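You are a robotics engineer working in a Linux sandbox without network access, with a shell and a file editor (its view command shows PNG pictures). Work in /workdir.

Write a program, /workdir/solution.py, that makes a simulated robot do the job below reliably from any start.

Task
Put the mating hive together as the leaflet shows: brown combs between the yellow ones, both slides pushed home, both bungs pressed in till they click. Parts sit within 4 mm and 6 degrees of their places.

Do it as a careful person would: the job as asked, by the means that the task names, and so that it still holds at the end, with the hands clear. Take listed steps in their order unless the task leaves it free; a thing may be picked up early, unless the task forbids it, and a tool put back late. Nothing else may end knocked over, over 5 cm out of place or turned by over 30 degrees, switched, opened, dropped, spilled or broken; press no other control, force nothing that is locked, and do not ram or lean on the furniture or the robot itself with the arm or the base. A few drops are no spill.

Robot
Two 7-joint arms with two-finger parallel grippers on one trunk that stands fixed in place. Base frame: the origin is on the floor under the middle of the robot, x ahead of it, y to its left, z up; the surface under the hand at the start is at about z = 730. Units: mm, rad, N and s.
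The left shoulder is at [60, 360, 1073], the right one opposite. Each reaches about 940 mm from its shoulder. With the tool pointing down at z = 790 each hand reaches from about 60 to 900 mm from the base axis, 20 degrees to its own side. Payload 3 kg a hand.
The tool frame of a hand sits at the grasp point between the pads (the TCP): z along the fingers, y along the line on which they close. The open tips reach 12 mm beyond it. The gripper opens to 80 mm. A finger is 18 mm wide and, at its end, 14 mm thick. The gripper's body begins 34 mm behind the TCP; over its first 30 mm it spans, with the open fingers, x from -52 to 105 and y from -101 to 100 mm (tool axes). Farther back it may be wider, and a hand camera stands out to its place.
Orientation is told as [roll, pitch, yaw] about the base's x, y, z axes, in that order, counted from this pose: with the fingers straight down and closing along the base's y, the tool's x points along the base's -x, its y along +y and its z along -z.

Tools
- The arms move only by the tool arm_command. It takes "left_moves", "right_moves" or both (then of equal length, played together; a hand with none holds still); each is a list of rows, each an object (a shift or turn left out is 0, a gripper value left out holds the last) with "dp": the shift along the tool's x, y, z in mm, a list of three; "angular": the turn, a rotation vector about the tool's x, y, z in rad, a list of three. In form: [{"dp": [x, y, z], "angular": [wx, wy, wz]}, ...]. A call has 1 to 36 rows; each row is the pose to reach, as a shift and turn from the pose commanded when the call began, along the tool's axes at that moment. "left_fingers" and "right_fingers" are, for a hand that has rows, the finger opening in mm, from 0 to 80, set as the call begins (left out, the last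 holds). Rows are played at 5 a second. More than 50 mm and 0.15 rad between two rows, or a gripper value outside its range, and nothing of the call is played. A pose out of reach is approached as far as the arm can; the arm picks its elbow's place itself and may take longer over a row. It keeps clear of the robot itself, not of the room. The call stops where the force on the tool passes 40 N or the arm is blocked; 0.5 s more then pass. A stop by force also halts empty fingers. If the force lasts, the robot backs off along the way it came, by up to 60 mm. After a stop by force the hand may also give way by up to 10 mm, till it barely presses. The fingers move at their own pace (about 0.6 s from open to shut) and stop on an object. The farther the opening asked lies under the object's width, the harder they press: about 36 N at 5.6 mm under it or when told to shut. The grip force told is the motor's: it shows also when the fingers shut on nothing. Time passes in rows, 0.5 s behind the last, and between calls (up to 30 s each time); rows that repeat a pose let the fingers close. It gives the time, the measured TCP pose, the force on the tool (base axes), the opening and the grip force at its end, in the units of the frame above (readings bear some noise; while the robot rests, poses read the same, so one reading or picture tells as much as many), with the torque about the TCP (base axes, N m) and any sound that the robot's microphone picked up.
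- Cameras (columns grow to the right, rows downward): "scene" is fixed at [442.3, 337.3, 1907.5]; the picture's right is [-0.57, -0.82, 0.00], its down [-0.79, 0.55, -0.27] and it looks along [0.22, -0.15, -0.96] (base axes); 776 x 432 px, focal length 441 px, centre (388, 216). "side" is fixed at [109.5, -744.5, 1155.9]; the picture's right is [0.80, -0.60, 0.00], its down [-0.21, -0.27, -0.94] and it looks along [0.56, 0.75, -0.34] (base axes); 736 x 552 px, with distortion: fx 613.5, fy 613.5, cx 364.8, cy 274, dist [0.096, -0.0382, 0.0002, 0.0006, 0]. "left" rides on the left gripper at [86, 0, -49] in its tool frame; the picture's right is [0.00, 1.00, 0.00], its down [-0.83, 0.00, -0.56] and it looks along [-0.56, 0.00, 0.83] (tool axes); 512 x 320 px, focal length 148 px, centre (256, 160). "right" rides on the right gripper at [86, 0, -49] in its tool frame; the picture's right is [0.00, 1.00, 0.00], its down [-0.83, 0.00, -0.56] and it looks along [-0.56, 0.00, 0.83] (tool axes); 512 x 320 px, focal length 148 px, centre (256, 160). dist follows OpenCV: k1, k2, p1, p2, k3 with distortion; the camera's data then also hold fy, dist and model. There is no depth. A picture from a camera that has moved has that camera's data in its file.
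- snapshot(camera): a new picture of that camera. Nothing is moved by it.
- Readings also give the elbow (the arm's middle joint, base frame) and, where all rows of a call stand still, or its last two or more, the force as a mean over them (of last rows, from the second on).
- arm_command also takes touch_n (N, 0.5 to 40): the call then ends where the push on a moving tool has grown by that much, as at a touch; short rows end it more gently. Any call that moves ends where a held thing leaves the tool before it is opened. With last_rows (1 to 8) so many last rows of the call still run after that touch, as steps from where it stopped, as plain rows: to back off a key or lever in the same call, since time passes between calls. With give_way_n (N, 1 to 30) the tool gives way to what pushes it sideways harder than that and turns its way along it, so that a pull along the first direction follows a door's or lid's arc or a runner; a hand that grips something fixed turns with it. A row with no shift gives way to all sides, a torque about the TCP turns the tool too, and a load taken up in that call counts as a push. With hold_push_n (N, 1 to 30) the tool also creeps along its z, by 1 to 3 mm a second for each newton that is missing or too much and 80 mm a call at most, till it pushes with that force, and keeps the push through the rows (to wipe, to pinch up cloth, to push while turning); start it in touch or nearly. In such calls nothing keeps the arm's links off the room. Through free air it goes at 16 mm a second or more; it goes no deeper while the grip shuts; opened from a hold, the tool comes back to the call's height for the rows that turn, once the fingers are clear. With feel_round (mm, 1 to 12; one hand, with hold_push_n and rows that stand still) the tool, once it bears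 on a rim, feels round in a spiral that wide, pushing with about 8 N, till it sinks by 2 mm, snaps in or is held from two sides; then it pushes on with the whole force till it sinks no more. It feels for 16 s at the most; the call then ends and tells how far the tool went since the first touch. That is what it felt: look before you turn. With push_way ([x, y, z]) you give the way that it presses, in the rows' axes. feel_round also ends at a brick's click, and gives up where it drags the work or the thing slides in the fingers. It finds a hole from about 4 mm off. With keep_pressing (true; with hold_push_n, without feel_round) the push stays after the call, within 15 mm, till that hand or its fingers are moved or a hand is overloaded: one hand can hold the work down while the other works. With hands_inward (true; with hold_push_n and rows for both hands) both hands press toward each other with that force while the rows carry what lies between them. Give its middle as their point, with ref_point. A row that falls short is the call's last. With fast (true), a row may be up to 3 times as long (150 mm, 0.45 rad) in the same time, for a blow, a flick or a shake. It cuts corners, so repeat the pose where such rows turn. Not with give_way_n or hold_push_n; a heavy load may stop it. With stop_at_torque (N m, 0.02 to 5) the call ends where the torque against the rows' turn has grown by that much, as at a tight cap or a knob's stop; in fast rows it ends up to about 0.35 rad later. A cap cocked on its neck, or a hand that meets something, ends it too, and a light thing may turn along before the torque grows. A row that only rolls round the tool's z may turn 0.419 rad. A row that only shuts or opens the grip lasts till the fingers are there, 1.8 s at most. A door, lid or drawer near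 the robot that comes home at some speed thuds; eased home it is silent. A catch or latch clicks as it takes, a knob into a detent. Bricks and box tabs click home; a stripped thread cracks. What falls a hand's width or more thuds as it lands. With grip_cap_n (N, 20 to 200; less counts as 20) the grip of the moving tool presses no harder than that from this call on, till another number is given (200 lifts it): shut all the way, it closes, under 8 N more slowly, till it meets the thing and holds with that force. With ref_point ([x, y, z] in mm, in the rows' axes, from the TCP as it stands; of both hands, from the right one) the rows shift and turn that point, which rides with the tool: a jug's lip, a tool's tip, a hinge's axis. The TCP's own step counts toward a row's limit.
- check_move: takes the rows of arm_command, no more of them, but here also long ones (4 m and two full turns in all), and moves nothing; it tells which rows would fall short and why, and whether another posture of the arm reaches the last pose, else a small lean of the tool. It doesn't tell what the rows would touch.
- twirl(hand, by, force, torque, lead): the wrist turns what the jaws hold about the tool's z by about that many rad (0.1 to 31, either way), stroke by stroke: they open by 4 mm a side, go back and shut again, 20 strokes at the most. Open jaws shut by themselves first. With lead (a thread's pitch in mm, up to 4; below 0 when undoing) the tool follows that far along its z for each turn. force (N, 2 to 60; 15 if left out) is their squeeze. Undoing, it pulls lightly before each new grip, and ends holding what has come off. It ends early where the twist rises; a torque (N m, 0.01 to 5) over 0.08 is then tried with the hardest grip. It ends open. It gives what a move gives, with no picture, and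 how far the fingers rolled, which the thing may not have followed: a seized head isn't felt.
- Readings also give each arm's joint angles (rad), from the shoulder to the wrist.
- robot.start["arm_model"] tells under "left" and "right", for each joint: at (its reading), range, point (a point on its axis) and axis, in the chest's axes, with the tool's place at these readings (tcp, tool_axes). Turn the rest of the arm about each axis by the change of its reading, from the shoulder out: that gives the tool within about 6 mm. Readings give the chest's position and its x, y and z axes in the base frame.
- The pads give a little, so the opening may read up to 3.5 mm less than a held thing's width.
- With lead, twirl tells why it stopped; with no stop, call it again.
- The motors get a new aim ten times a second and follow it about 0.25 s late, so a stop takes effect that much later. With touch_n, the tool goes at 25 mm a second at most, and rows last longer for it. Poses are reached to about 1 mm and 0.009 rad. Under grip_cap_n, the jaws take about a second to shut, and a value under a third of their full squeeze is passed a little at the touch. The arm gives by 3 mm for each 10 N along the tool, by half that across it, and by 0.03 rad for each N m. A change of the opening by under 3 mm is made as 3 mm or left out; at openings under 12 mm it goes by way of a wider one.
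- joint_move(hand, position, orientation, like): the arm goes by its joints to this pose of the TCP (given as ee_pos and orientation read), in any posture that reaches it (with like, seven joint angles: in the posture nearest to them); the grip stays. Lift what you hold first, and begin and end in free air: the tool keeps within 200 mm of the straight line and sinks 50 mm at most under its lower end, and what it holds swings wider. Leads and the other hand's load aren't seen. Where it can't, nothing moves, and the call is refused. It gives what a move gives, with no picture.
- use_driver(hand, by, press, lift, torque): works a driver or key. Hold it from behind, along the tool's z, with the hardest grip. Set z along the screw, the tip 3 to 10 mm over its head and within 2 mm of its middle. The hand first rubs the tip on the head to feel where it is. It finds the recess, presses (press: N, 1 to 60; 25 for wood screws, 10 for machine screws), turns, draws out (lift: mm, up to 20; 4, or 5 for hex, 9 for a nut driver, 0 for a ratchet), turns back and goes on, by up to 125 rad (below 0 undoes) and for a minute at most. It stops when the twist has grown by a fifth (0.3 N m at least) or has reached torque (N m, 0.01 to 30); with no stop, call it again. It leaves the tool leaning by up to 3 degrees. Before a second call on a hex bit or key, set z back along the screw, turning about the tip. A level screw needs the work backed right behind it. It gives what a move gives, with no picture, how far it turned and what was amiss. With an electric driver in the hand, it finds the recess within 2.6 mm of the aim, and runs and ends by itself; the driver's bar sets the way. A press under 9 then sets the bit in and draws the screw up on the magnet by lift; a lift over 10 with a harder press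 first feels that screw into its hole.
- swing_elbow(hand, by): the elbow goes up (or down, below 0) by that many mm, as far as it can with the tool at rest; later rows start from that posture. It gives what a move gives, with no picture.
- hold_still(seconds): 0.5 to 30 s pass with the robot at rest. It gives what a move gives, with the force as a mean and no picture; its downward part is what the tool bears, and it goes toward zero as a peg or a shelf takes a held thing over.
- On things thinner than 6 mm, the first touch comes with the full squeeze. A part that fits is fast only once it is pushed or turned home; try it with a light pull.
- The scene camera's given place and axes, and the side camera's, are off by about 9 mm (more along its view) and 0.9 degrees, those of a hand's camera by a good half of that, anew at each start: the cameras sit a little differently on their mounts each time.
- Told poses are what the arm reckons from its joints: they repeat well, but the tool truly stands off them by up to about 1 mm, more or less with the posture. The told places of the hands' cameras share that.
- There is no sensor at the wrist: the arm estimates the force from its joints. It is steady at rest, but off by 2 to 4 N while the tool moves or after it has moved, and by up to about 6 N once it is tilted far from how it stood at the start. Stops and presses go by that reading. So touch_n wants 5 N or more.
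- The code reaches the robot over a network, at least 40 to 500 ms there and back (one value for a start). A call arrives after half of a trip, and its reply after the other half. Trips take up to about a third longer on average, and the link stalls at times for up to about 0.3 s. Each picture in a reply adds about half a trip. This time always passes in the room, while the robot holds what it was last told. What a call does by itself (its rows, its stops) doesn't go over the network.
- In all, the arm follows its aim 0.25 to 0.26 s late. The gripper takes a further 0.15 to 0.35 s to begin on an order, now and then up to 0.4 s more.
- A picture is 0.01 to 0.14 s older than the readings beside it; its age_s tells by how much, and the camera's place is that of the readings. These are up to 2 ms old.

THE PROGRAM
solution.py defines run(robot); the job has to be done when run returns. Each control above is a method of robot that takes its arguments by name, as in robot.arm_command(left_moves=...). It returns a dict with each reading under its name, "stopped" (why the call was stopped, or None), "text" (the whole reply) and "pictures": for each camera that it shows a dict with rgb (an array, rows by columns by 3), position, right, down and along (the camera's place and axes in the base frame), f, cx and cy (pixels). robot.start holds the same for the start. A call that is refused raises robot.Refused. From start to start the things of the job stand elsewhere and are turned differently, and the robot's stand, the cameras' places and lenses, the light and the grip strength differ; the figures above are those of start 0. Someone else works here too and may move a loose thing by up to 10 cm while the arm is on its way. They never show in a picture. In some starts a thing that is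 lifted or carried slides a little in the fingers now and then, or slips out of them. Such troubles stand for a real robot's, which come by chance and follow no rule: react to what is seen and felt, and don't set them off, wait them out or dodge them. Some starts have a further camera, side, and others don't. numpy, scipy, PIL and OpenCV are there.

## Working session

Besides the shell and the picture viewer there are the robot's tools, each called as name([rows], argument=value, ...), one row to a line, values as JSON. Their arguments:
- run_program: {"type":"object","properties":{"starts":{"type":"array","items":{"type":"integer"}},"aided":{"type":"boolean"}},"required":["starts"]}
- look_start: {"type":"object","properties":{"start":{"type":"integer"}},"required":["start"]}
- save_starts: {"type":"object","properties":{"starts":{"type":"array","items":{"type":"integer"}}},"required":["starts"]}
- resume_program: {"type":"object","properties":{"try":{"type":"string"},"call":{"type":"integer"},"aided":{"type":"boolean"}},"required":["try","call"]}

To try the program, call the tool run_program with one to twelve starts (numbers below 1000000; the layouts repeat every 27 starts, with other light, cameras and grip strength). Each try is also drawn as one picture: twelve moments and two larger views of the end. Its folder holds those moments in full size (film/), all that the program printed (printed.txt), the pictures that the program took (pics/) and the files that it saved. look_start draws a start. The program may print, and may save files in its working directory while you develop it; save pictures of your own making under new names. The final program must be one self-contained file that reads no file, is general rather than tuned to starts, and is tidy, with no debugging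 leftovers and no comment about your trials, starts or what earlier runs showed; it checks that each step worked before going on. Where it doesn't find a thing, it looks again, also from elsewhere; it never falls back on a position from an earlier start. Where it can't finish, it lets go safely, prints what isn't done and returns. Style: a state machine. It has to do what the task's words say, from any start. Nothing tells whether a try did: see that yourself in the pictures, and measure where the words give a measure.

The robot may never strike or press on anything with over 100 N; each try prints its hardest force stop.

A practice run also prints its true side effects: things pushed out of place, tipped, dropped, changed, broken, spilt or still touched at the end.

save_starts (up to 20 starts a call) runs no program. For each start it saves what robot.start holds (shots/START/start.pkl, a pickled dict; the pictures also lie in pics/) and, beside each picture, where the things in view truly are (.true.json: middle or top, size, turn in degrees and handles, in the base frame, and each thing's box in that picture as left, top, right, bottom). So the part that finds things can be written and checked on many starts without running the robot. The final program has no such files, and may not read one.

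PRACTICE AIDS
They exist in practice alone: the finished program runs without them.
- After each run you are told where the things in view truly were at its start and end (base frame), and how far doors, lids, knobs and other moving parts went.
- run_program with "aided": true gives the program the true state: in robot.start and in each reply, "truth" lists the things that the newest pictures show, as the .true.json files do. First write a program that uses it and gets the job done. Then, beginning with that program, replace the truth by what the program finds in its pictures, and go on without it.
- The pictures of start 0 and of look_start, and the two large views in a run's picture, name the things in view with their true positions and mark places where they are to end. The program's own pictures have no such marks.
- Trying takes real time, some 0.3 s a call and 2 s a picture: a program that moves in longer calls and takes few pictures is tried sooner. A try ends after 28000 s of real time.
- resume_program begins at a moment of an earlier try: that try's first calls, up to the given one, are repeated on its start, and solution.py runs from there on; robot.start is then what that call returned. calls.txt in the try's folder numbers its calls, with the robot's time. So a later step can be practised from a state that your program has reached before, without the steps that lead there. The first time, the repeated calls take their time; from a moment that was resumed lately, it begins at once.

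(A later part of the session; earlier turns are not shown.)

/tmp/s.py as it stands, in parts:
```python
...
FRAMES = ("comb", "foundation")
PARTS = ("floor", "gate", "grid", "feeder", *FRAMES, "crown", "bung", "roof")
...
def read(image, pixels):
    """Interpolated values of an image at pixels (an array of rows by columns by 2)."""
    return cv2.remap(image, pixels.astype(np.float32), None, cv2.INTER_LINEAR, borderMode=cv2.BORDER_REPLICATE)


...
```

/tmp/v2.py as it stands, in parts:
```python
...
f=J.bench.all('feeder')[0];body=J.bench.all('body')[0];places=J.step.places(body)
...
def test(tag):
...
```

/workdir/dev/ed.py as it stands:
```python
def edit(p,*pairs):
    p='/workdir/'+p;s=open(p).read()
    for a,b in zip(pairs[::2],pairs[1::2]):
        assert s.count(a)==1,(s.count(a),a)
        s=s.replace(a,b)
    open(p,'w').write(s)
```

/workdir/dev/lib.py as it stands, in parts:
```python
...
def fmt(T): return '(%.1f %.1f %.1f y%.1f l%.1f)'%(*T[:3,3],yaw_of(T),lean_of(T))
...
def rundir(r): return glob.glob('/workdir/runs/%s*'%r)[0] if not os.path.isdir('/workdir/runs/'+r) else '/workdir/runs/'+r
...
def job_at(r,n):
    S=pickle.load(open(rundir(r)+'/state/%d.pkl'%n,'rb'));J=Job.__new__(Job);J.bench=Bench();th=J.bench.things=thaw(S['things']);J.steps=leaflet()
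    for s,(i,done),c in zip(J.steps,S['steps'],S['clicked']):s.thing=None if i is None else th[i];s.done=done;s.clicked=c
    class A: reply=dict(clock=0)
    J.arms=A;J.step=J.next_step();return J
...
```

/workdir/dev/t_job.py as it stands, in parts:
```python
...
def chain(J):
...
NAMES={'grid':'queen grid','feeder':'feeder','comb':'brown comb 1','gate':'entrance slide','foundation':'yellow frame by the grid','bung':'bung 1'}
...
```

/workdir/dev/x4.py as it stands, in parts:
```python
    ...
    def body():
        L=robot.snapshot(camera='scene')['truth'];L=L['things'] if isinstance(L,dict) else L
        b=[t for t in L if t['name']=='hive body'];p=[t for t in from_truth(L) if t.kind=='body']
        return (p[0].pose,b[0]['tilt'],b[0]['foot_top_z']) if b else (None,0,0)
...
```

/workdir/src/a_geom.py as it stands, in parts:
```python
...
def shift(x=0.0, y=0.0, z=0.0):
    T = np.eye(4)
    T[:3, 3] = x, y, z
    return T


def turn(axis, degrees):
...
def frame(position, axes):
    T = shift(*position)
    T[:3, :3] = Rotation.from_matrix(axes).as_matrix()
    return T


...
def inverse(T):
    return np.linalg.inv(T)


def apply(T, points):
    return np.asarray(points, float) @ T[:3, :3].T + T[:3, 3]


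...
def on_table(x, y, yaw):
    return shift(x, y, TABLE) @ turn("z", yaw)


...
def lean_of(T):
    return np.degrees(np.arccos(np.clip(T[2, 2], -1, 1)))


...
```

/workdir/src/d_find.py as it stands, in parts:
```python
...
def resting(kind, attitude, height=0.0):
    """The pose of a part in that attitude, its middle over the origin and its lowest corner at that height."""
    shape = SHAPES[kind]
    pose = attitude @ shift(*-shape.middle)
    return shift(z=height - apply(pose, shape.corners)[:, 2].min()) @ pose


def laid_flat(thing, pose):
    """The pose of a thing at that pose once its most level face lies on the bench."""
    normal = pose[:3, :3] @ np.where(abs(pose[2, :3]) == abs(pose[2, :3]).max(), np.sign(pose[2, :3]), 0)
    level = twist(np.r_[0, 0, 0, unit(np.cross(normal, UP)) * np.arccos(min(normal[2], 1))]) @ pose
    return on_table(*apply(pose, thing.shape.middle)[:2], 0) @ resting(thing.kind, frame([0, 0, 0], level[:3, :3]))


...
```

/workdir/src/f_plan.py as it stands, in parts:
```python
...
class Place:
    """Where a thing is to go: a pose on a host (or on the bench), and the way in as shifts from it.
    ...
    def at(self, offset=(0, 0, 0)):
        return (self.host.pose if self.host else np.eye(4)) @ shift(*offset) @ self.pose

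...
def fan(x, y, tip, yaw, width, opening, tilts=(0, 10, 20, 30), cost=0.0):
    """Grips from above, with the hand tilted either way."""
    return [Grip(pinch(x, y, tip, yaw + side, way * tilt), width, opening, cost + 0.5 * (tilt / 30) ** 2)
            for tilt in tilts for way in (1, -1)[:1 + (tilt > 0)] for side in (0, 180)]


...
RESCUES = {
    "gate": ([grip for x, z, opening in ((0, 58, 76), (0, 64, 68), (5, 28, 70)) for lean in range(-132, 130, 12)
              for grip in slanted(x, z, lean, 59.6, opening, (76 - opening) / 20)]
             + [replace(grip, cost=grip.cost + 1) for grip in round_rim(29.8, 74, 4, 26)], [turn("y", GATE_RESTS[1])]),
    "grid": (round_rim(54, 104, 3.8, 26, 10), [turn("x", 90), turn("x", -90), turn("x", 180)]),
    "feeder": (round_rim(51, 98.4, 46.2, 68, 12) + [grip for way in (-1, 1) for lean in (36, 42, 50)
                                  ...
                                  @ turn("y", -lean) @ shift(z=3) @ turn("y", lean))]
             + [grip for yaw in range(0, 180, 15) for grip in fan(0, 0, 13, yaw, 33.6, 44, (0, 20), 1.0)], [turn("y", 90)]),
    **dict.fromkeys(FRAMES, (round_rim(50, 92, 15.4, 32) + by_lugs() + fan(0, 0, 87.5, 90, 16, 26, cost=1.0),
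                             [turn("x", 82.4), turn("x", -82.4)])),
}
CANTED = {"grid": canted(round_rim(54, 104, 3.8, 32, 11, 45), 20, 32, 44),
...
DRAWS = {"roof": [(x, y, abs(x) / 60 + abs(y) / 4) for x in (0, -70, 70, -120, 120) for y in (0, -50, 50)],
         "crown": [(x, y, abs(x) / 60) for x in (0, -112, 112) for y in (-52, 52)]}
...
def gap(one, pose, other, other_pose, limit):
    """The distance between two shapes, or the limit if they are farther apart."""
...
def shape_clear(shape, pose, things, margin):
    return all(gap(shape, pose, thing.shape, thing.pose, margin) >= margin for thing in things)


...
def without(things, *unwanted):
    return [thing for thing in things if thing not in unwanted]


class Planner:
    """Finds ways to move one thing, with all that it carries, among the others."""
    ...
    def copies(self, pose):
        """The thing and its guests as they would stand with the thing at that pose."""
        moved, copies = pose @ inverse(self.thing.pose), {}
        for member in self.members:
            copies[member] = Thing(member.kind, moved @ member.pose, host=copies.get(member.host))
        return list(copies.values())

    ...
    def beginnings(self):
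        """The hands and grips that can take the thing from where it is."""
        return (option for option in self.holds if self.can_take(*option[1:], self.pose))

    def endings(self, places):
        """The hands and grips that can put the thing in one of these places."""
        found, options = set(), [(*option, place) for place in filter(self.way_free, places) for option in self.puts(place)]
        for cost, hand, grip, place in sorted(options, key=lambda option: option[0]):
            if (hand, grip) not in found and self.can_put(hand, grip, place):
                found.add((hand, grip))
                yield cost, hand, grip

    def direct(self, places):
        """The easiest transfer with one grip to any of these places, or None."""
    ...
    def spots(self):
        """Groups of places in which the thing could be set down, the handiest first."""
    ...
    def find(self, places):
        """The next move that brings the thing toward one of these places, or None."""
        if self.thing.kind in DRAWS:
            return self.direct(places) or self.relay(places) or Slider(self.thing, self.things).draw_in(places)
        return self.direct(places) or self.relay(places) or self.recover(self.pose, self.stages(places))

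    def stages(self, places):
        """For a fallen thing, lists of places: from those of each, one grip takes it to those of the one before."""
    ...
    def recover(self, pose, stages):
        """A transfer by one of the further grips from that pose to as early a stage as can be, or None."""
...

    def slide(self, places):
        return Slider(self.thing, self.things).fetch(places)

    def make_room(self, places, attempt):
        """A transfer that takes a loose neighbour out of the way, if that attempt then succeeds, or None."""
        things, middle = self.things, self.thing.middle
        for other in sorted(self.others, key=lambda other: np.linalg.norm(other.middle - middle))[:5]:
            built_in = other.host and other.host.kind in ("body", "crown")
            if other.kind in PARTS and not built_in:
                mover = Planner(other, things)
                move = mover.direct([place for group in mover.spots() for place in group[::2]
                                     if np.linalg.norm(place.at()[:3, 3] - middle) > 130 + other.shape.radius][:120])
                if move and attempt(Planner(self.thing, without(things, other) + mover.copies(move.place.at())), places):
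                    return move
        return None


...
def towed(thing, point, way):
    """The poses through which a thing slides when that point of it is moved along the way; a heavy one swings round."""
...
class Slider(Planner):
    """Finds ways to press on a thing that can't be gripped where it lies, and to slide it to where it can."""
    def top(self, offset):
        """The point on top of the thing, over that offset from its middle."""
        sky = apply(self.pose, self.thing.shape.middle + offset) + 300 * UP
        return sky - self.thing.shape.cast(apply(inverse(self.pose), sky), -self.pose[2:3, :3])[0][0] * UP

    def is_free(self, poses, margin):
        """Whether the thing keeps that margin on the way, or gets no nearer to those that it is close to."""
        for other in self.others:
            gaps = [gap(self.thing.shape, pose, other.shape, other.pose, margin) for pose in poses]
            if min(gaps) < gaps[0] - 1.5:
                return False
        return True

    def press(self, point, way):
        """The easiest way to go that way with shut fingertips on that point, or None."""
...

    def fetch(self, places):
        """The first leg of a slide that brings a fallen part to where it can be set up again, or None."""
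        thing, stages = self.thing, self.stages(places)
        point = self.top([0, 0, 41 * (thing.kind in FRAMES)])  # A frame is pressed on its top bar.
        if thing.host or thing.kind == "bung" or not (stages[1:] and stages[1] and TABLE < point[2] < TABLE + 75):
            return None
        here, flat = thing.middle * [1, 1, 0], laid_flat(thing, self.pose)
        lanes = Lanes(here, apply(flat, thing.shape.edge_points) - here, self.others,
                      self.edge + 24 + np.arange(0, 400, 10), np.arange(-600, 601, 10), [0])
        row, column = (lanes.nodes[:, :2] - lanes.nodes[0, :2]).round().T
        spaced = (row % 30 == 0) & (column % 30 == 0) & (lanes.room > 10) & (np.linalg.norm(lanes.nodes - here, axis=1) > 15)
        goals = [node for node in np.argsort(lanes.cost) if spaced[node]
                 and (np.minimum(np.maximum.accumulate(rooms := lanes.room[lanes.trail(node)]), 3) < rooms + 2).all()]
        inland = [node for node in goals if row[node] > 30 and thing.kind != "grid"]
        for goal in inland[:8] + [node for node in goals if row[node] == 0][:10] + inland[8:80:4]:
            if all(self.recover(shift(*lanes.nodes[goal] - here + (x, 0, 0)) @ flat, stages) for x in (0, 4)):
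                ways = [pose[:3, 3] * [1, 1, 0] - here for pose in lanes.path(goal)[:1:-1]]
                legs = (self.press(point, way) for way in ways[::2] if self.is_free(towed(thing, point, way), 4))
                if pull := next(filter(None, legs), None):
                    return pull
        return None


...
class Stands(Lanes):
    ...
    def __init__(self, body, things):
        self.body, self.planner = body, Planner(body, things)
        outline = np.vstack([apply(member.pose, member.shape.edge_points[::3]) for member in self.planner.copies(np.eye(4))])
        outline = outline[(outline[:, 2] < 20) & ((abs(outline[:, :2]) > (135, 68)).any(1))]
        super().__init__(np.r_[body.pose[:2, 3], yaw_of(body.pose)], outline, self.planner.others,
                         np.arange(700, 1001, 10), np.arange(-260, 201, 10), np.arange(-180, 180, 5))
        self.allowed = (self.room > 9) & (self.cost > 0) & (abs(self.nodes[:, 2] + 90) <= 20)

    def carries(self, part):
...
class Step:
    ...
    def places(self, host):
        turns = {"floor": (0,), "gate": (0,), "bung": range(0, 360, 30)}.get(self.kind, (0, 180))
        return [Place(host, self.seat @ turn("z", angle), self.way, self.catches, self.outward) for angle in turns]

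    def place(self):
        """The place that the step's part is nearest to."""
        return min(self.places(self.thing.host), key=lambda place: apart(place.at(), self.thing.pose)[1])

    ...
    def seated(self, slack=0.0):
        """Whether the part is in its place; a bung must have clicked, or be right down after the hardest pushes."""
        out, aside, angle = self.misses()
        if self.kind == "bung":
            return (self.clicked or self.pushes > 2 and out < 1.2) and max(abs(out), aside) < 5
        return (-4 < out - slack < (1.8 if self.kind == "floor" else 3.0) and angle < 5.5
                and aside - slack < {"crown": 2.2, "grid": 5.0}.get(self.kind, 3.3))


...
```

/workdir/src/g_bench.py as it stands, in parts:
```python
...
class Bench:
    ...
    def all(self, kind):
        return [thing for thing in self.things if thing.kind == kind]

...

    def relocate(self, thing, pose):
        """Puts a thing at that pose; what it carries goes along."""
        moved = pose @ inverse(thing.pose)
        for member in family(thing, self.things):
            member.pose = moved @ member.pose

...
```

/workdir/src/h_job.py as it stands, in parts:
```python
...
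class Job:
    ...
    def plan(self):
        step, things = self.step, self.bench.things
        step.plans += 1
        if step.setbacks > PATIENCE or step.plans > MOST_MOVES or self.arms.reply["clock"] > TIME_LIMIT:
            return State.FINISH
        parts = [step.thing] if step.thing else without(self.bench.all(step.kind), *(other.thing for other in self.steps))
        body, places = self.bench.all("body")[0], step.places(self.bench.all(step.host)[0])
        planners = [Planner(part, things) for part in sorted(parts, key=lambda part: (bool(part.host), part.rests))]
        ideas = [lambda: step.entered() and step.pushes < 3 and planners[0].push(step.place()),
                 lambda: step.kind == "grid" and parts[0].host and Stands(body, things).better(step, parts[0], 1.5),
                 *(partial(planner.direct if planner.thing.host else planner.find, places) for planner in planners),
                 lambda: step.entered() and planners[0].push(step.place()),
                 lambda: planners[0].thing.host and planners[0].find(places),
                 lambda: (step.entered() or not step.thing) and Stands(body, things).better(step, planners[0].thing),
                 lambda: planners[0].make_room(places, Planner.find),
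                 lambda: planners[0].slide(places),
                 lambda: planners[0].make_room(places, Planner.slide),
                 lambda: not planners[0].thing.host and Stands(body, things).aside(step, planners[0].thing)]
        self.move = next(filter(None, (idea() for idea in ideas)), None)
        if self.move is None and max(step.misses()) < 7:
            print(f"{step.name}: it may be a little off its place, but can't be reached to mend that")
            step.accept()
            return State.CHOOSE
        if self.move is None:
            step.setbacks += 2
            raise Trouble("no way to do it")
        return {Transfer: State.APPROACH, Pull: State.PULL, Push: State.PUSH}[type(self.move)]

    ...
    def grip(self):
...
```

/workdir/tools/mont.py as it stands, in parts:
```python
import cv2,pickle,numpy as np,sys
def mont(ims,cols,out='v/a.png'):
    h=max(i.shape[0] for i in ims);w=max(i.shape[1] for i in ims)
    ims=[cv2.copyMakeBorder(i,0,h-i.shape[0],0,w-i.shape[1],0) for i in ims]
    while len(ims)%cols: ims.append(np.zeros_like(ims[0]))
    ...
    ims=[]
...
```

```bash
cd /workdir && cat > /tmp/e1.py <<'E'
exec(open('dev/ed.py').read())
edit('src/f_plan.py',
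'''        """A transfer that takes a loose neighbour out of the way, if that attempt then succeeds, or None."""
        things, middle = self.things, self.thing.middle
        for other in sorted(self.others, key=lambda other: np.linalg.norm(other.middle - middle))[:5]:
            built_in = other.host and other.host.kind in ("body", "crown")
            if other.kind in PARTS and not built_in:
                mover = Planner(other, things)
                move = mover.direct([place for group in mover.spots() for place in group[::2]
                                     if np.linalg.norm(place.at()[:3, 3] - middle) > 130 + other.shape.radius][:120])
                if move and attempt(Planner(self.thing, without(things, other) + mover.copies(move.place.at())), places):
                    return move
        return None
''',
'''        """A move that takes a loose neighbour out of the way of that attempt, or None."""
        gaps = {other: gap(self.thing.shape, self.pose, other.shape, other.pose, 200) for other in self.others
                if other.kind in PARTS and not (other.host and other.host.kind in ("body", "crown"))}
        nearer = []
        for other in [other for other in sorted(gaps, key=gaps.get) if gaps[other] < 200][:4]:
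            mover, rest = Slider(other, self.things), without(self.things, other, *nearer)
            if not attempt(Planner(self.thing, rest), places):
                nearer.append(other)
                continue
            for move, pose in itertools.islice(mover.evasions(self.thing), 4):
                if attempt(Planner(self.thing, rest + mover.copies(pose)), places):
                    return move
        return None
''',
'''    def fetch(self, places):
''',
'''    def evasions(self, part):
        """Moves that take the thing away from a part, each with the pose in which it leaves the thing."""
        thing, slides = self.thing, []
        if move := self.direct([place for group in self.spots() for place in group[::2]
                                if np.linalg.norm(place.at()[:3, 3] - part.middle) > 130 + thing.shape.radius][:120]):
            yield move, move.place.at()
        for (x, y, cost), heading, length in itertools.product(DRAWS.get(thing.kind, ()), range(0, 360, 30), (50, 90, 140)):
            point, way = self.top([x, y, 0]), apply(turn("z", heading), [length, 0, 0])
            poses = towed(thing, point, way)
            outline = apply(poses[-1], thing.shape.corners)
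            if outline[:, 0].min() > self.edge and (abs(poses[-1][:2, 3]) < np.maximum(abs(self.pose[:2, 3]), (900, 520))).all():
                slides.append((cost - gap(thing.shape, poses[-1], part.shape, part.pose, 150) / 15, point, way, poses))
        for _, point, way, poses in sorted(slides, key=lambda slide: slide[0])[:150]:
            if pull := self.is_free(poses, 12) and self.press(point, way):
                yield pull, poses[-1]

    def fetch(self, places):
''',
'''        return (-4 < out - slack < (1.8 if self.kind == "floor" else 3.0) and angle < 5.5
''',
'''        return (-4 < out - slack < (1.8 if self.kind == "floor" else 3.0) and angle < (2.2 if self.kind in FRAMES else 5.5)
''')
E
python /tmp/e1.py && cat > dev/t_bd.py <<'E'
# bung drops with the crown on.  python dev/t_bd.py PART "range(..)"
import sys;_b=sys.argv[:];__name__='x'
exec(open('/workdir/dev/t_job.py').read())
NAMES['bung']='bung 2'
RUNS=[d.split('/')[-1] for p in ('056','051','049','048') for d in sorted(glob.glob('/workdir/runs/%s*'%p)) if 'APPROACH [bung 2]' in open(d+'/log.txt').read()]
def bung_case(n):
    rg=np.random.default_rng(n);r=RUNS[n*7%len(RUNS)]
    c=[int(x) for x in re.findall(r'APPROACH \[bung 2\] #(\d+)',open(rundir(r)+'/log.txt').read())]
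    ns=sorted(int(f.split('/')[-1][:-4]) for f in glob.glob(rundir(r)+'/state/*.pkl'));J=job_at(r,max(k for k in ns if k<=c[0]))
    things=J.bench.things;t=[u for u in things if u.kind=='bung' and not u.host][0];home=t.middle;body=J.bench.all('body')[0];t.rests=True
    while True:
        p=home+(body.middle-home)*rg.uniform(0.1,1)+rg.normal(size=3)*70
        t.pose=on_table(p[0],p[1],rg.uniform(0,360))@resting('bung',turn('y',rg.choice([0,0,93,93,180])))
        if p[0]>540 and shape_clear(t.shape,t.pose,without(things,t),1) and (abs(apply(inverse(body.pose),t.middle)[:2])>(136,69)).any():break
    return J,t,r
if len(_b)>2:
    for n in eval(_b[2])[int(_b[1])::2]:
        J,t,r=bung_case(n);m=t.middle;l=lean_of(t.pose);body=J.bench.all('body')[0];rel=apply(inverse(body.pose),m)[:2];t0=time.time();c=chain(J);print(n,r[9:],m[:2],'rel',rel,'l%.0f'%l,'%.0fs'%(time.time()-t0),' | '.join(c),flush=True)
E
cat > dev/t2 <<'E'
#!/bin/bash
# dev/t2 SCRIPT ARG [timeout]
cd /workdir; export OMP_NUM_THREADS=1; (timeout ${3:-560} python dev/$1 0 "$2" >/tmp/h0 2>&1 & timeout ${3:-560} python dev/$1 1 "$2" >/tmp/h1 2>&1; wait); sort -n /tmp/h0 /tmp/h1
E
chmod +x dev/t2; pkill -f t_mv.py; dev/tj states "[('056_start313',406),('056_start306',190)]"
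```

```text
056_start306 190 123s NONE
056_start313 406 83s pullr(-70,-121) | DONE
```

```bash
cd /workdir && cat > /tmp/e1.py <<'E'
exec(open('dev/ed.py').read())
edit('src/g_bench.py',
'''    def relocate(self, thing, pose):
''',
'''    def ousted(self, parts):
        """The small things that one of these parts must have knocked away, since it lies where they stood."""
        return [thing for thing in without(self.things, *parts) if thing.kind in ("gate", "bung") and not thing.host
                and any(gap(thing.shape, thing.pose, part.shape, part.pose, 0) < -4 for part in parts)]

    def relocate(self, thing, pose):
''')
edit('src/h_job.py',
'''        step, things = self.step, self.bench.things
        step.plans += 1
''','''        step = self.step
        step.plans += 1
''',
'''        body, places = self.bench.all("body")[0], step.places(self.bench.all(step.host)[0])
        planners''','''        body, places = self.bench.all("body")[0], step.places(self.bench.all(step.host)[0])
        things = without(self.bench.things, *self.bench.ousted(parts))
        planners''')
E
python /tmp/e1.py; (dev/tj states "[('056_start306',190)]"; dev/t2 t_bd.py "range(40)" 480)
```

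```text
056_start306 190 126s NONE
Still running in the background as job /tmp/bash_jobs.1000/8c91fd821ba2 (pid 21745).
```

```bash
cd /workdir && sleep 30; cat /tmp/bash_jobs.1000/8c91fd821ba2/stdout; cat >> /tmp/v2.py <<'E'
print(J.bench.ousted([f]),[gap(b.shape,b.pose,f.shape,f.pose,0) for b in J.bench.all('bung')])
th=without(th,J.bench.all('bung')[0]);test('gone')
E
python /tmp/v2.py
```

```text
056_start306 190 126s NONE
0 307 [679. -47.] rel [  35. -115.] l180 163s NONE
1 314 [ 760. -195.] rel [162.  33.] l180 181s NONE
3 305 [ 705. -492.] rel [461.   4.] l93 17s buR l90 | buL l17 | DONE
5 273 [608. -73.] rel [  64. -125.] l0 0s DONE
[[-8.0000e-02 -1.0000e-01  9.9000e-01  6.9295e+02]
 [-2.3000e-01 -9.7000e-01 -1.1000e-01 -5.6798e+02]
 [ 9.7000e-01 -2.4000e-01  5.0000e-02  7.6169e+02]
 [ 0.0000e+00  0.0000e+00  0.0000e+00  1.0000e+00]]
stale [2, 26]
 recover None
 top [ 741.75153893 -573.63774708  788.11193712]
 flat (692.8 -568.3 753.1 y63.5 l90.0)
 goals 0 start room [7.19379997]
1.5086324214935303
[<__main__.Thing object at 0x7ffa4d61ebd0>] [np.float64(-6.090446482650094), 0]
gone [2, 26]
 recover None
 top [ 741.75153893 -573.63774708  788.11193712]
 flat (692.8 -568.3 753.1 y63.5 l90.0)
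 goals 25 start room [18.]
   [ 715. -570.    0.] [False, False]
   [ 715. -600.    0.] [False, False]
   [ 715. -540.    0.] [False, False]
   [ 745. -600.    0.] [False, False]
   [ 745. -540.    0.] [False, False]
   [ 685. -570.    0.] [False, False]
   [ 685. -600.    0.] [False, False]
   [ 715. -510.    0.] [False, False]
   [ 535. -450.    0.] [False, False]
   [ 535. -480.    0.] [False, False]
   [ 685. -540.    0.] [False, False]
   [ 685. -480.    0.] [False, False]
   [ 745. -450.    0.] [False, False]
   [ 595. -450.    0.] [False, False]
19.666199922561646
```

```bash
cd /workdir && cat > /tmp/v4.py <<'E'
exec(open('/workdir/dev/lib.py').read())
import time
J=job_at('056_start306',190);th=J.bench.things
f=J.bench.all('feeder')[0];body=J.bench.all('body')[0];places=J.step.places(body)
st=Planner(f,th).stages(places)
P=Planner(f,[f,body])
for x,y in [(535,-570),(535,-450),(535,-330),(535,-200),(535,200),(600,-450),(700,-450),(700,-570),(780,-450)]:
    t=time.time();row=''
    for yaw in range(0,360,30):
        pose=on_table(x,y,yaw)@resting('feeder',turn('y',90))
        m=P.recover(pose,st);row+=' %5s'%('-' if not m else m.hand[0]+('c' if m.grip.cant else '')+'%d'%lean_of(m.place.at()))
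    print(x,y,row,'%.0fs'%(time.time()-t),flush=True)
E
python /tmp/v4.py; grep -n "class Posture" -A62 src/e_arm.py
```

```text
535 -570   rc90     -     -  rc90  rc90  rc90   rc0   rc0   rc0   rc0  rc90  rc90 19s
535 -450   rc90  rc90     -   rc0   rc0  rc90   rc0   rc0   rc0   rc0  rc90  rc90 18s
535 -330   rc90  rc90   rc0   rc0   rc0   rc0   rc0  rc90   rc0   rc0     -  rc90 17s
535 -200   rc90  rc90   rc0   rc0   rc0   rc0   rc0  rc90  rc90  rc90     -  rc90 20s
535 200   lc90  lc90     -  lc90  lc90  lc90   lc0   lc0   lc0   lc0   lc0  lc90 17s
600 -450      -     -     -     -     -     -     -     -     -     -     -     - 5s
700 -450      -     -     -     -     -     -     -     -     -     -     -     - 3s
700 -570      -     -     -     -     -     -     -     -     -     -     -     - 3s
780 -450      -     -     -     -     -     -     -     -     -     -     -     - 3s
22:class Posture:
23-    """How an arm with its elbow up reaches a tool pose."""
24-
25-    def __init__(self, hand, tool):
26-        self.hand, self.tool = hand, tool
27-        self.shoulder = np.array([60.0, 360.0 * SIDE[hand], 1073.0])
28-        z = tool[:3, 2]
29-        flange = tool[:3, 3] - HAND_LENGTH * z
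30-        forearm = (flange - self.shoulder) * [1, 1, 0]
31-        for _ in range(5):
32-            link = forearm - (forearm @ z) * z
33-            self.link = link / (np.sqrt(link @ link) + 1e-9)
34-            self.wrist = flange - WRIST_OFFSET * self.link
35-            line = self.wrist - self.shoulder
36-            self.stretch, level = np.sqrt(line @ line), np.hypot(line[0], line[1])
37-            cosine = (FOREARM ** 2 + self.stretch ** 2 - UPPER_ARM ** 2) / (2 * FOREARM * self.stretch)
38-            slope = np.arctan2(line[2], level) - np.arccos(min(cosine, 1))
39-            outward = line * [1, 1, 0] / level
40-            forearm = outward * np.cos(slope - 0.212) + UP * np.sin(slope - 0.212)
41-        self.elbow = self.wrist - FOREARM * (outward * np.cos(slope) + UP * np.sin(slope))
42-        self.bend = np.degrees(np.arccos(np.clip(forearm @ z, -1, 1)))
43-        lift = outward * -np.sin(slope - 0.212) + UP * np.cos(slope - 0.212)
44-        self.roll = np.degrees(np.arccos(np.clip(-unit(z - (z @ forearm) * forearm) @ lift, -1, 1)))
45-        turned = np.degrees(np.arctan2(-self.link @ tool[:3, 1], -self.link @ tool[:3, 0])) * SIDE[hand]
46-        self.twist = (turned + 225) % 360 - 225
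47-        waiting = (PARKING[0], -PARKING[1] * SIDE[hand])
48-        self.room = min(np.hypot(*(point[:2] - waiting)) for point in (tool[:3, 3], flange, self.wrist))
49-
50-    @property
51-    def feasible(self):
52-        return (330 < self.stretch < FULL_STRETCH and 8 < self.bend < 160 and self.roll < 95 and self.room > 250
53-                and TWIST_RANGE[0] < self.twist < TWIST_RANGE[1])
54-
55-    @property
56-    def strain(self):
57-        """Zero for an easy posture, about one next to a limit."""
58-        excess = [(self.stretch - 680) / 30, (35 - self.bend) / 25, (self.roll - 45) / 40,
59-                  (self.twist - 80) / 30, (-170 - self.twist) / 30]
60-        return float((np.maximum(excess, 0) ** 2).sum())
61-
62-    def balls(self):
63-        """Centres and radii of balls that cover the wrist and the forearm."""
64-        flange = self.wrist + WRIST_OFFSET * self.link
65-        centres = [flange + self.tool[:3, 2] * k for k in (-30, 30, 85)] + list(np.linspace(self.wrist, self.elbow, 6))
66-        return np.array(centres), np.array([58, 58, 56, 85, 80, 72, 72, 72, 80])
67-
68-    def twisted(self, twist):
69-        return self.tool @ turn("z", (self.twist - twist) * SIDE[self.hand])
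70-
71-
72-def within_reach(hand, tool, spare=2.0):
73-    """The pose, drawn in toward the shoulder if it is too far out."""
74-    for _ in range(2):
75-        posture = Posture(hand, tool)
76-        excess = max(posture.stretch - FULL_STRETCH + spare, 0)
77-        tool = shift(*(unit((posture.shoulder - posture.wrist) * [1, 1, 0]) * excess)) @ tool
78-    return tool
79-
80-
81-def sweep(hand, start, end, step=20.0):
82-    """Poses from start to end on a straight line, turning the way round that the wrist allows."""
83-    twists = Posture(hand, start).twist, Posture(hand, end).twist
84-    axis = np.cross(start[:3, 2], end[:3, 2])
```

```bash
cd /workdir && cat > /tmp/v5.py <<'E'
exec(open('/workdir/dev/lib.py').read())
import time
J=job_at('056_start306',190);th=J.bench.things
f=J.bench.all('feeder')[0];body=J.bench.all('body')[0];places=J.step.places(body)
st=Planner(f,th).stages(places)
flat=laid_flat(f,f.pose);here=f.middle*[1,1,0]
b=J.bench.all('bung');blk=J.bench.all('block')[0];roof=J.bench.all('roof')[0]
for tag,T in (('one',without(th,b[0])),('nobungs',without(th,*b)),('noblock',without(th,*b,blk)),('only',[f,body])):
    P=Planner(f,T);row=''
    for y in range(-600,-400,30):
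        m=P.recover(shift(*(np.array([535,y,0])-here))@flat,st);row+=' %5s'%('-' if not m else m.hand[0]+('c%d'%m.grip.cant if m.grip.cant else '')+'/%d'%lean_of(m.place.at()))
    print(tag,row,flush=True)
R=Planner(f,without(th,*b),True,shift(*(np.array([535,-510,0])-here))@flat)
B=list(R.beginnings());print(len(R.holds),len(B))
for c,h,g in B[:10]:print(round(c,2),h,g.cant,np.round(g.pose[:3,3]),np.round((R.pose@g.taking)[:3,2],2))
print(len(list(R.endings(st[1][:24]))))
E
python /tmp/v5.py
```

```text
one      -     -     -     -     -     -     -
nobungs      -     -     -     -     -     -     -
noblock  rc20/90 rc20/90 rc20/90 rc20/90 rc20/90 rc20/90 rc20/90
only  rc20/90 rc20/90 rc20/90 rc20/90 rc20/90 rc20/90 rc20/90
128 5
2.2 right 20 [ 0. 40. 11.] [ 0.73  0.59 -0.34]
1.48 right 20 [ 0. 40. 11.] [ 0.56  0.76 -0.34]
1.75 right 28 [ 0. 40. 11.] [ 0.52  0.71 -0.47]
1.17 right 20 [ 0. 40. 11.] [ 0.34  0.88 -0.34]
1.42 right 28 [ 0. 40. 11.] [ 0.32  0.82 -0.47]
82
```

```bash
cd /workdir && cat dev/sm; for r in 032 033 037 043 044 045 046 048 049 051 056; do for d in runs/$r*; do awk -v d=${d#runs/} '/left the tool; the commanded/ && /^[a-z].*: the/ {drop=1} /^   found / && drop {print d, $2,$3,$4,$5,$7; drop=0}' $d/log.txt; done; done | sort -k2,2 | awk '{print}' | column -t
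```

```text
#!/usr/bin/env python
import sys,glob,re
for d in sorted(glob.glob('/workdir/runs/%s*'%sys.argv[1]),key=lambda d:int(d.split('start')[1])):
    L=open(d+'/log.txt').read().splitlines();st='';out=[];last=None;end=''
    for l in L:
        m=re.match(r'([A-Z_]+) \[(.*)\] (#\d+) (\d+s)',l)
        if m:
            end=m[1]+m[3]+' '+m[4]
            if m[1]!='RECOVER':st=m[1]+m[3]
        elif re.match(r'[a-z][a-z 0-9]*: ',l):
            t=re.sub(r'the (left|right) arm stopped: (stopped in row \d+ \(\w+ hand\): )?','',l);t=re.sub('the force on the tool changed.*','TOUCH',t);t=re.sub(';.*','',t)
            key=(st.split('#')[0],t)
            if key==last: out[-1]+='+'
            else: out.append(st+' '+t)
            last=key
        elif l.startswith(('SKIP','Not done','   found','   fallen','   NOTE')) or 'Error' in l: out.append(l.strip()[:110]);last=None
    print('==',d.split('/')[-1],end);[print('  ',o[:150]) for o in out[:int(sys.argv[2]) if len(sys.argv)>2 else 25]]bash: column: command not found
```

```bash
cd /workdir && for r in 032 033 037 043 044 045 046 048 049 051 056; do for d in runs/$r*; do awk -v d=${d#runs/} '/left the tool; the commanded/ && /^[a-z].*: the/ {drop=1} /^   found / && drop {print d, $2,$3,$4,$5,$7; drop=0}' $d/log.txt; done; done | sort -k2,2 | awk '{printf "%s %s %s %s %s %s | ", substr($1,1,3) substr($1,10),$2,$3,$4,$5,$6; if(NR%3==0)print ""}'
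```

```text
03279 bung (622.4 -400.6 746.1 l92.3) | 03283 bung (613.4 -476.3 747.6 l93.8) | 033109 bung (703.2 -209.9 730.0 l0.0) | 
043212 bung (734.5 -264.8 728.6 l1.0) | 044217 bung (735.3 58.5 861.8 l2.4) | 048274 bung (569.6 14.8 729.4 l1.6) | 
048274 bung (682.5 -321.1 746.6 l92.9) | 048281 bung (611.0 -403.0 730.0 l0.0) | 048281 bung (712.5 -368.8 730.0 l0.0) | 
056313 bung (782.1 -200.2 730.0 l0.0) | 03285 comb (646.4 386.2 747.5 l0.8) | 03289 comb (627.7 313.3 747.7 l0.3) | 
037127 comb (626.1 293.9 747.2 l0.5) | 043206 comb (623.2 219.1 754.4 l1.0) | 056308 comb (634.3 405.7 747.5 l0.4) | 
056308 comb (730.2 64.3 765.4 l1.2) | 03274 crown (793.2 381.6 730.2 l0.0) | 03283 crown (817.3 448.8 730.1 l0.0) | 
043215 crown (848.5 332.5 730.1 l0.0) | 049289 crown (833.9 362.9 730.1 l0.0) | 03274 feeder (649.8 -450.8 730.0 l0.0) | 
03283 feeder (614.0 -321.1 730.0 l0.0) | 037127 feeder (713.4 -326.0 730.0 l0.0) | 037129 feeder (698.3 -511.8 730.0 l0.0) | 
043212 feeder (638.7 -291.6 730.0 l0.0) | 045250 feeder (761.1 -373.1 751.0 l89.2) | 056306 feeder (694.0 -568.7 760.8 l87.3) | 
033118 floor (565.8 89.8 730.0 l0.0) | 045250 floor (533.0 63.0 730.0 l0.0) | 045250 floor (534.3 63.6 730.0 l0.0) | 
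048272 floor (674.2 61.5 730.1 l0.0) | 051301 floor (585.7 65.7 730.1 l0.0) | 056307 floor (577.0 93.9 730.0 l0.0) | 
03278 foundation (732.1 -49.0 764.3 l1.2) | 03278 foundation (917.2 249.2 741.3 l85.0) | 033115 foundation (613.0 330.6 747.4 l0.4) | 
037122 foundation (604.6 350.4 748.2 l0.4) | 044217 foundation (755.1 -22.9 818.2 l34.2) | 045242 foundation (675.3 134.8 812.1 l39.7) | 
056313 foundation (749.6 92.6 758.9 l0.1) | 03274 gate (692.4 -13.6 731.9 l69.0) | 045246 gate (623.7 -95.1 731.9 l69.0) | 
046252 gate (600.3 22.5 732.0 l90.0) | 048273 gate (642.6 -24.5 731.9 l69.0) | 056311 gate (595.7 -5.9 731.1 l65.9) | 
056317 gate (616.6 -71.1 731.9 l69.0) | 056317 gate (651.9 29.4 731.9 l69.0) | 048276 grid (642.1 -221.3 735.7 l1.4) | 
056317 grid (726.9 -266.2 736.6 l3.4) | 048281 roof (931.3 -299.6 730.0 l0.0) | 051301 roof (885.5 -339.2 730.0 l0.0) | 
056309 roof (868.7 -444.9 730.0 l0.0) | 
```

```bash
cd /workdir && cat > /tmp/v6.py <<'E'
exec(open('/workdir/dev/lib.py').read())
import time
J=job_at('056_start306',190);th=J.bench.things
f=J.bench.all('feeder')[0];body=J.bench.all('body')[0];places=J.step.places(body)
st=Planner(f,th).stages(places)
print(sorted({tuple(np.round(apply(p.pose,f.shape.middle)[:2]).tolist()) for p in st[1]}))
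flat=laid_flat(f,f.pose);here=f.middle*[1,1,0]
b=J.bench.all('bung');blk=J.bench.all('block')[0];roof=J.bench.all('roof')[0]
def spots(self):
    rests = [resting(self.thing.kind, attitude) for attitude in self.attitudes]
    spots = sorted(itertools.product(range(560, 760, 30), range(-560, 561, 40)),key=lambda spot: np.hypot(3 * (spot[0] - 600), spot[1]))
    rests = [turn("z", yaw) @ rest for rest in rests for yaw in range(0, 360, 30)]
    return ([Place(None, on_table(x, y, 0) @ rest) for rest in rests if x + apply(rest, self.thing.shape.corners)[:, 0].min() > self.edge + 10] for x, y in spots)
Planner.spots=spots
for tag,T in (('one',without(th,b[0])),('nobungs',without(th,*b))):
    P=Planner(f,T);row='';t=time.time()
    for y in range(-600,-400,60):
        m=P.recover(shift(*(np.array([535,y,0])-here))@flat,st);row+=' %5s'%('-' if not m else m.hand[0]+('c%d'%m.grip.cant if m.grip.cant else '')+fmt(m.place.at()))
    print(tag,row,time.time()-t,flush=True)
E
python /tmp/v6.py; cat dev/t_mv.py
```

```text
[(590.0, -200.0), (590.0, -160.0), (590.0, -120.0), (590.0, -80.0), (590.0, 0.0), (590.0, 40.0)]
one  rc20(540.8 0.0 781.1 y90.0 l90.0) rc20(540.8 0.0 781.1 y90.0 l90.0) rc20(540.8 0.0 781.1 y90.0 l90.0) rc20(540.8 0.0 781.1 y90.0 l90.0) 12.32492995262146
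nobungs  rc20(540.8 0.0 781.1 y90.0 l90.0) rc20(540.8 0.0 781.1 y90.0 l90.0) rc20(540.8 0.0 781.1 y90.0 l90.0) rc20(540.8 0.0 781.1 y90.0 l90.0) 11.92932415008545
# python dev/t_mv.py KIND LAYOUTS N [part nparts]
import sys;ARG=sys.argv[1:];sys.argv=sys.argv[:1]
exec(open('/workdir/dev/t_plan.py').read())
import copy
def freeze(J):
    th=J.bench.things
    return dict(things=[(t.kind,t.pose,t.rests,th.index(t.host) if t.host in th else None,t.hand) for t in th],steps=[(th.index(s.thing) if s.thing in th else None,s.done) for s in J.steps])
def melt(S):
    J=Job.__new__(Job);J.bench=Bench();th=J.bench.things=thaw(S['things']);J.steps=leaflet();J.arms=type('A',(),dict(reply=dict(clock=0)))
    for s,(i,done) in zip(J.steps,S['steps']):s.thing=None if i is None else th[i];s.done=done
    return J
def advance(J,stop=None,note=None):
    out=[];state=State.CHOOSE;put=J.bench.relocate;th=J.bench.things;B=J.bench.all('body')[0]
    for k in range(90):
        if state is State.CHOOSE:J.step=J.next_step()
        st=J.step
        if st is None or stop and stop(st):break
        S=freeze(J)
        try:state=J.plan()
        except Trouble:
            out.append('FAIL-'+st.kind);break
        if state is State.FINISH:out.append('FAIL-LOOP-'+st.kind);break
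        if state is State.CHOOSE:continue
        tr=J.move;t=tr.thing;state=State.PLAN
        if note is not None and not t.host:note.setdefault(th.index(t),S)
        if isinstance(tr,Push):t.pose=st.place().at();st.done=True;state=State.CHOOSE
        elif isinstance(tr,Pull):
            put(t,towed(t,tr.point,tr.way)[-1]);out.append('pull[%s]%d(%d,%d)'%(t.kind[:2],tilt(tr.press),*tr.way[:2]))
        elif tr.track:
            out.append('B[%s]%s(%d,%d,%d)'%(st.kind[:2],tr.hand[0],*tr.place.pose[:2,3],yaw_of(tr.place.pose)));put(B,tr.place.pose)
        elif tr.place.settled is not tr.place.pose:out.append('flip%s'%tr.hand[0]);t.pose=tr.place.settled;t.host=None
        elif not tr.place.host:out.append('relay[%s]%s(%d,%d)'%(t.kind[:2],tr.hand[0],*tr.place.pose[:2,3]));t.pose=tr.place.pose;t.host=None
        else:
            a=t.pose@tr.grip.pose;b=tr.place.at(tr.place.way[0])@tr.grip.pose;e=tr.place.at(tr.place.way[-1])@tr.grip.pose
            r=route(tr.hand,a,b,tr.grip.width,without(th,t),Thing(t.kind,inverse(tr.grip.pose)));ef=effort(tr.hand,a,b,e)
            out.append('%s%s%d%s%s'%(st.kind[:2],tr.hand[0].upper(),tilt(a),'' if ef<.5 else '~%.1f'%ef,'' if r else 'NOROUTE'))
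            put(t,tr.place.at(tr.place.way[-1] if t.kind=='floor' else 0*UP));t.host=tr.place.host
            if t.host.kind==st.host:st.thing=t;st.done=t.kind not in POKES
            state=State.CHOOSE
    return out
def notes(s):
    f='/workdir/dev/notes/%d.pkl'%s
    if not os.path.exists(f):
        th,K=world(s);J=Job.__new__(Job);J.bench=Bench();J.bench.things=th;J.steps=leaflet();J.arms=type('A',(),dict(reply=dict(clock=0)))
        note={};advance(J,None,note);os.makedirs('/workdir/dev/notes',exist_ok=True);pickle.dump(note,open(f,'wb'))
    return pickle.load(open(f,'rb'))
def case(s,kind,k):
    rng=np.random.default_rng(1000*s+k)
    c=[(i,S) for i,S in notes(s).items() if S['things'][i][0]==kind]
    if not c:return None
    i,S=c[k%len(c)];J=melt(S);t=J.bench.things[i];fam=family(t,J.bench.things);others=without(J.bench.things,*fam)
    for _ in range(200):
        a=rng.uniform(0,2*np.pi);d=rng.uniform(50,100)*np.array([np.cos(a),np.sin(a),0]);p=shift(*d)@about(t.middle,turn('z',rng.normal()*2))@t.pose
        c=apply(p,t.shape.corners)
        if c[:,0].min()>511 and abs(c[:,1]).max()<640 and shape_clear(t.shape,p,others,GAPM) and all(shape_clear(t.shape,between(t.pose,p,u),others,0.5) for u in(.25,.5,.75)):break
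    else:return None
    J.bench.relocate(t,p);return J,t,d
GAPM=8
if ARG:
    kinds,L,N=ARG[0].split(','),eval(ARG[1]),eval(ARG[2]);part,nparts=(int(ARG[3]),int(ARG[4])) if len(ARG)>3 else (0,1)
    for s in list(L)[part::nparts]:
      for kind in kinds:
        for k in (range(N) if isinstance(N,int) else N):
            r=case(s,kind,k)
            if not r:continue
            J,t,d=r;m=t.middle;t0=time.time();first=J.steps.index(J.next_step())
            last={'body':max(first,2),'bung':11}.get(kind,first)
            out=advance(J,lambda st:J.steps.index(st)>last)
            print(kind,s,k,'d(%d,%d) at(%d,%d)'%(*d[:2],*m[:2]),' '.join(out),'%ds'%(time.time()-t0),flush=True)
```

```bash
cd /workdir && cat > /tmp/e1.py <<'E'
exec(open('dev/ed.py').read())
edit('src/f_plan.py',
'''        return ([Place(None, on_table(x, y, 0) @ rest) for rest in rests
                 if x + apply(rest, self.thing.shape.corners)[:, 0].min() > self.edge + 30] for x, y in spots[:60])
''',
'''        brink = self.edge + (15 if self.canted else 30)
        return ([Place(None, on_table(x, y, 0) @ rest) for rest in rests
                 if x + apply(rest, self.thing.shape.corners)[:, 0].min() > brink] for x, y in spots[:60])
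''',
'''             + [grip for yaw in range(0, 180, 15) for grip in fan(0, 0, 13, yaw, 33.6, 44, (0, 20), 1.0)], [turn("y", 90)]),
''',
'''             + [grip for yaw in range(0, 180, 15) for grip in fan(0, 0, 13, yaw, 33.6, 44, (0, 20), 1.0)]
             + [replace(grip, pose=shift(z=22.4) @ turn("x", 180) @ grip.pose)
                for yaw in range(0, 180, 15) for grip in fan(0, 0, 3, yaw, 33.6, 48, (0, 15, 30), 1.0)], [turn("y", 90)]),
''',
'''    def slide(self, places):
''',
'''    def free_up(self, places):
        """A transfer that takes a fallen part, lying as it does, to where there is room to set it up again, or None."""
        if self.thing.kind not in RESCUES or self.thing.kind == "grid" or self.thing.host:
            return None
        rescuer, stages = Planner(self.thing, self.things, True), self.stages(places)
        rescuer.attitudes = [frame([0, 0, 0], laid_flat(self.thing, self.pose)[:3, :3])]
        moves = filter(None, map(rescuer.direct, rescuer.spots() if any(rescuer.beginnings()) else ()))
        return next((move for move in itertools.islice(moves, 25)
                     if self.direct_from(move.place.at(), places) or self.recover(move.place.at(), stages)), None)

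    def slide(self, places):
'''.replace("self.direct_from(move.place.at(), places) or self.recover(move.place.at(), stages)), None)","self.recover(move.place.at(), stages)), None)").replace("25)\n                     if","25) if"),
'''        self.allowed = (self.room > 9) & (self.cost > 0) & (abs(self.nodes[:, 2] + 90) <= 20)
''',
'''        self.allowed = (self.room > 9) & (self.cost > 0) & (abs(self.nodes[:, 2] + 90) <= 20) & any(self.planner.beginnings())
''')
edit('src/h_job.py',
'''                 lambda: planners[0].thing.host and planners[0].find(places),
''','''                 lambda: planners[0].find(places) if planners[0].thing.host else planners[0].free_up(places),
''')
edit('src/f_plan.py',''' or self.thing.kind == "grid" or self.thing.host:
            return None
        rescuer, stages''',''' or self.thing.kind == "grid":
            return None
        rescuer, stages''')
E
python /tmp/e1.py; grep -n "def free_up" -A11 src/f_plan.py; (dev/tj states "[('056_start306',190)]"; dev/t2 t_bd.py "range(40)" 450)
```

```text
403:    def free_up(self, places):
404-        """A transfer that takes a fallen part, lying as it does, to where there is room to set it up again, or None."""
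405-        if self.thing.kind not in RESCUES or self.thing.kind == "grid":
406-            return None
407-        rescuer, stages = Planner(self.thing, self.things, True), self.stages(places)
408-        rescuer.attitudes = [frame([0, 0, 0], laid_flat(self.thing, self.pose)[:3, :3])]
409-        moves = filter(None, map(rescuer.direct, rescuer.spots() if any(rescuer.beginnings()) else ()))
410-        return next((move for move in itertools.islice(moves, 25) if self.recover(move.place.at(), stages)), None)
411-
412-    def slide(self, places):
413-        return Slider(self.thing, self.things).fetch(places)
414-
056_start306 190 192s pullr(-106,112) | pullr(-100,11) | feRc20 l90 | feR l0 | DONE
Still running in the background as job /tmp/bash_jobs.1000/a4085b584d27 (pid 22150).
```

```bash
cat /tmp/bash_jobs.1000/a4085b584d27/stdout | tail -42
```

```text
403:    def free_up(self, places):
404-        """A transfer that takes a fallen part, lying as it does, to where there is room to set it up again, or None."""
405-        if self.thing.kind not in RESCUES or self.thing.kind == "grid":
406-            return None
407-        rescuer, stages = Planner(self.thing, self.things, True), self.stages(places)
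408-        rescuer.attitudes = [frame([0, 0, 0], laid_flat(self.thing, self.pose)[:3, :3])]
409-        moves = filter(None, map(rescuer.direct, rescuer.spots() if any(rescuer.beginnings()) else ()))
410-        return next((move for move in itertools.islice(moves, 25) if self.recover(move.place.at(), stages)), None)
411-
412-    def slide(self, places):
413-        return Slider(self.thing, self.things).fetch(places)
414-
056_start306 190 192s pullr(-106,112) | pullr(-100,11) | feRc20 l90 | feR l0 | DONE
0 307 [679. -47.] rel [  35. -115.] l180 17s NONE
1 314 [ 760. -195.] rel [162.  33.] l180 20s NONE
2 298 [ 669. -286.] rel [ 273. -150.] l180 141s buR l180 | buR l107 | buR l17 | DONE
3 305 [ 705. -492.] rel [461.   4.] l93 19s buR l90 | buL l17 | DONE
4 289 [ 739. -174.] rel [183.   9.] l0 29s NONE
5 273 [608. -73.] rel [  64. -125.] l0 0s DONE
6 280 [682. -49.] rel [  41. -109.] l180 17s NONE
7 312 [ 669. -451.] rel [391. -84.] l180 194s NONE
8 295 [ 571. -373.] rel [ 357. -164.] l0 0s DONE
9 303 [ 602. -138.] rel [ 157. -128.] l180 14s NONE
10 286 [ 759. -256.] rel [244.  37.] l180 30s NONE
11 271 [ 630. -224.] rel [ 206. -179.] l180 46s buR l180 | buR l107 | buR l17 | DONE
12 278 [ 613. -161.] rel [ 143. -115.] l0 0s DONE
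13 310 [ 642. -406.] rel [473. -92.] l93 4s buR l17 | DONE
14 317 [ 591. -164.] rel [ 153. -141.] l0 0s DONE
15 301 [ 750. -153.] rel [184.   8.] l180 31s NONE
16 284 [ 746. -267.] rel [278.  14.] l93 61s pullr(0,-140) | buR l107 | buR l17 | DONE
17 292 [ 760. -267.] rel [256.  29.] l93 18s buR l90 | buL l17 | DONE
19 308 [ 747. -176.] rel [195.  15.] l0 29s NONE
21 299 [ 812. -211.] rel [201.  81.] l93 20s pullr(0,-140) | buR l17 | DONE
23 290 [614. -98.] rel [  91. -115.] l0 0s DONE
25 281 [ 653. -352.] rel [370. -80.] l93 20s buR l90 | buR l17 | DONE
```

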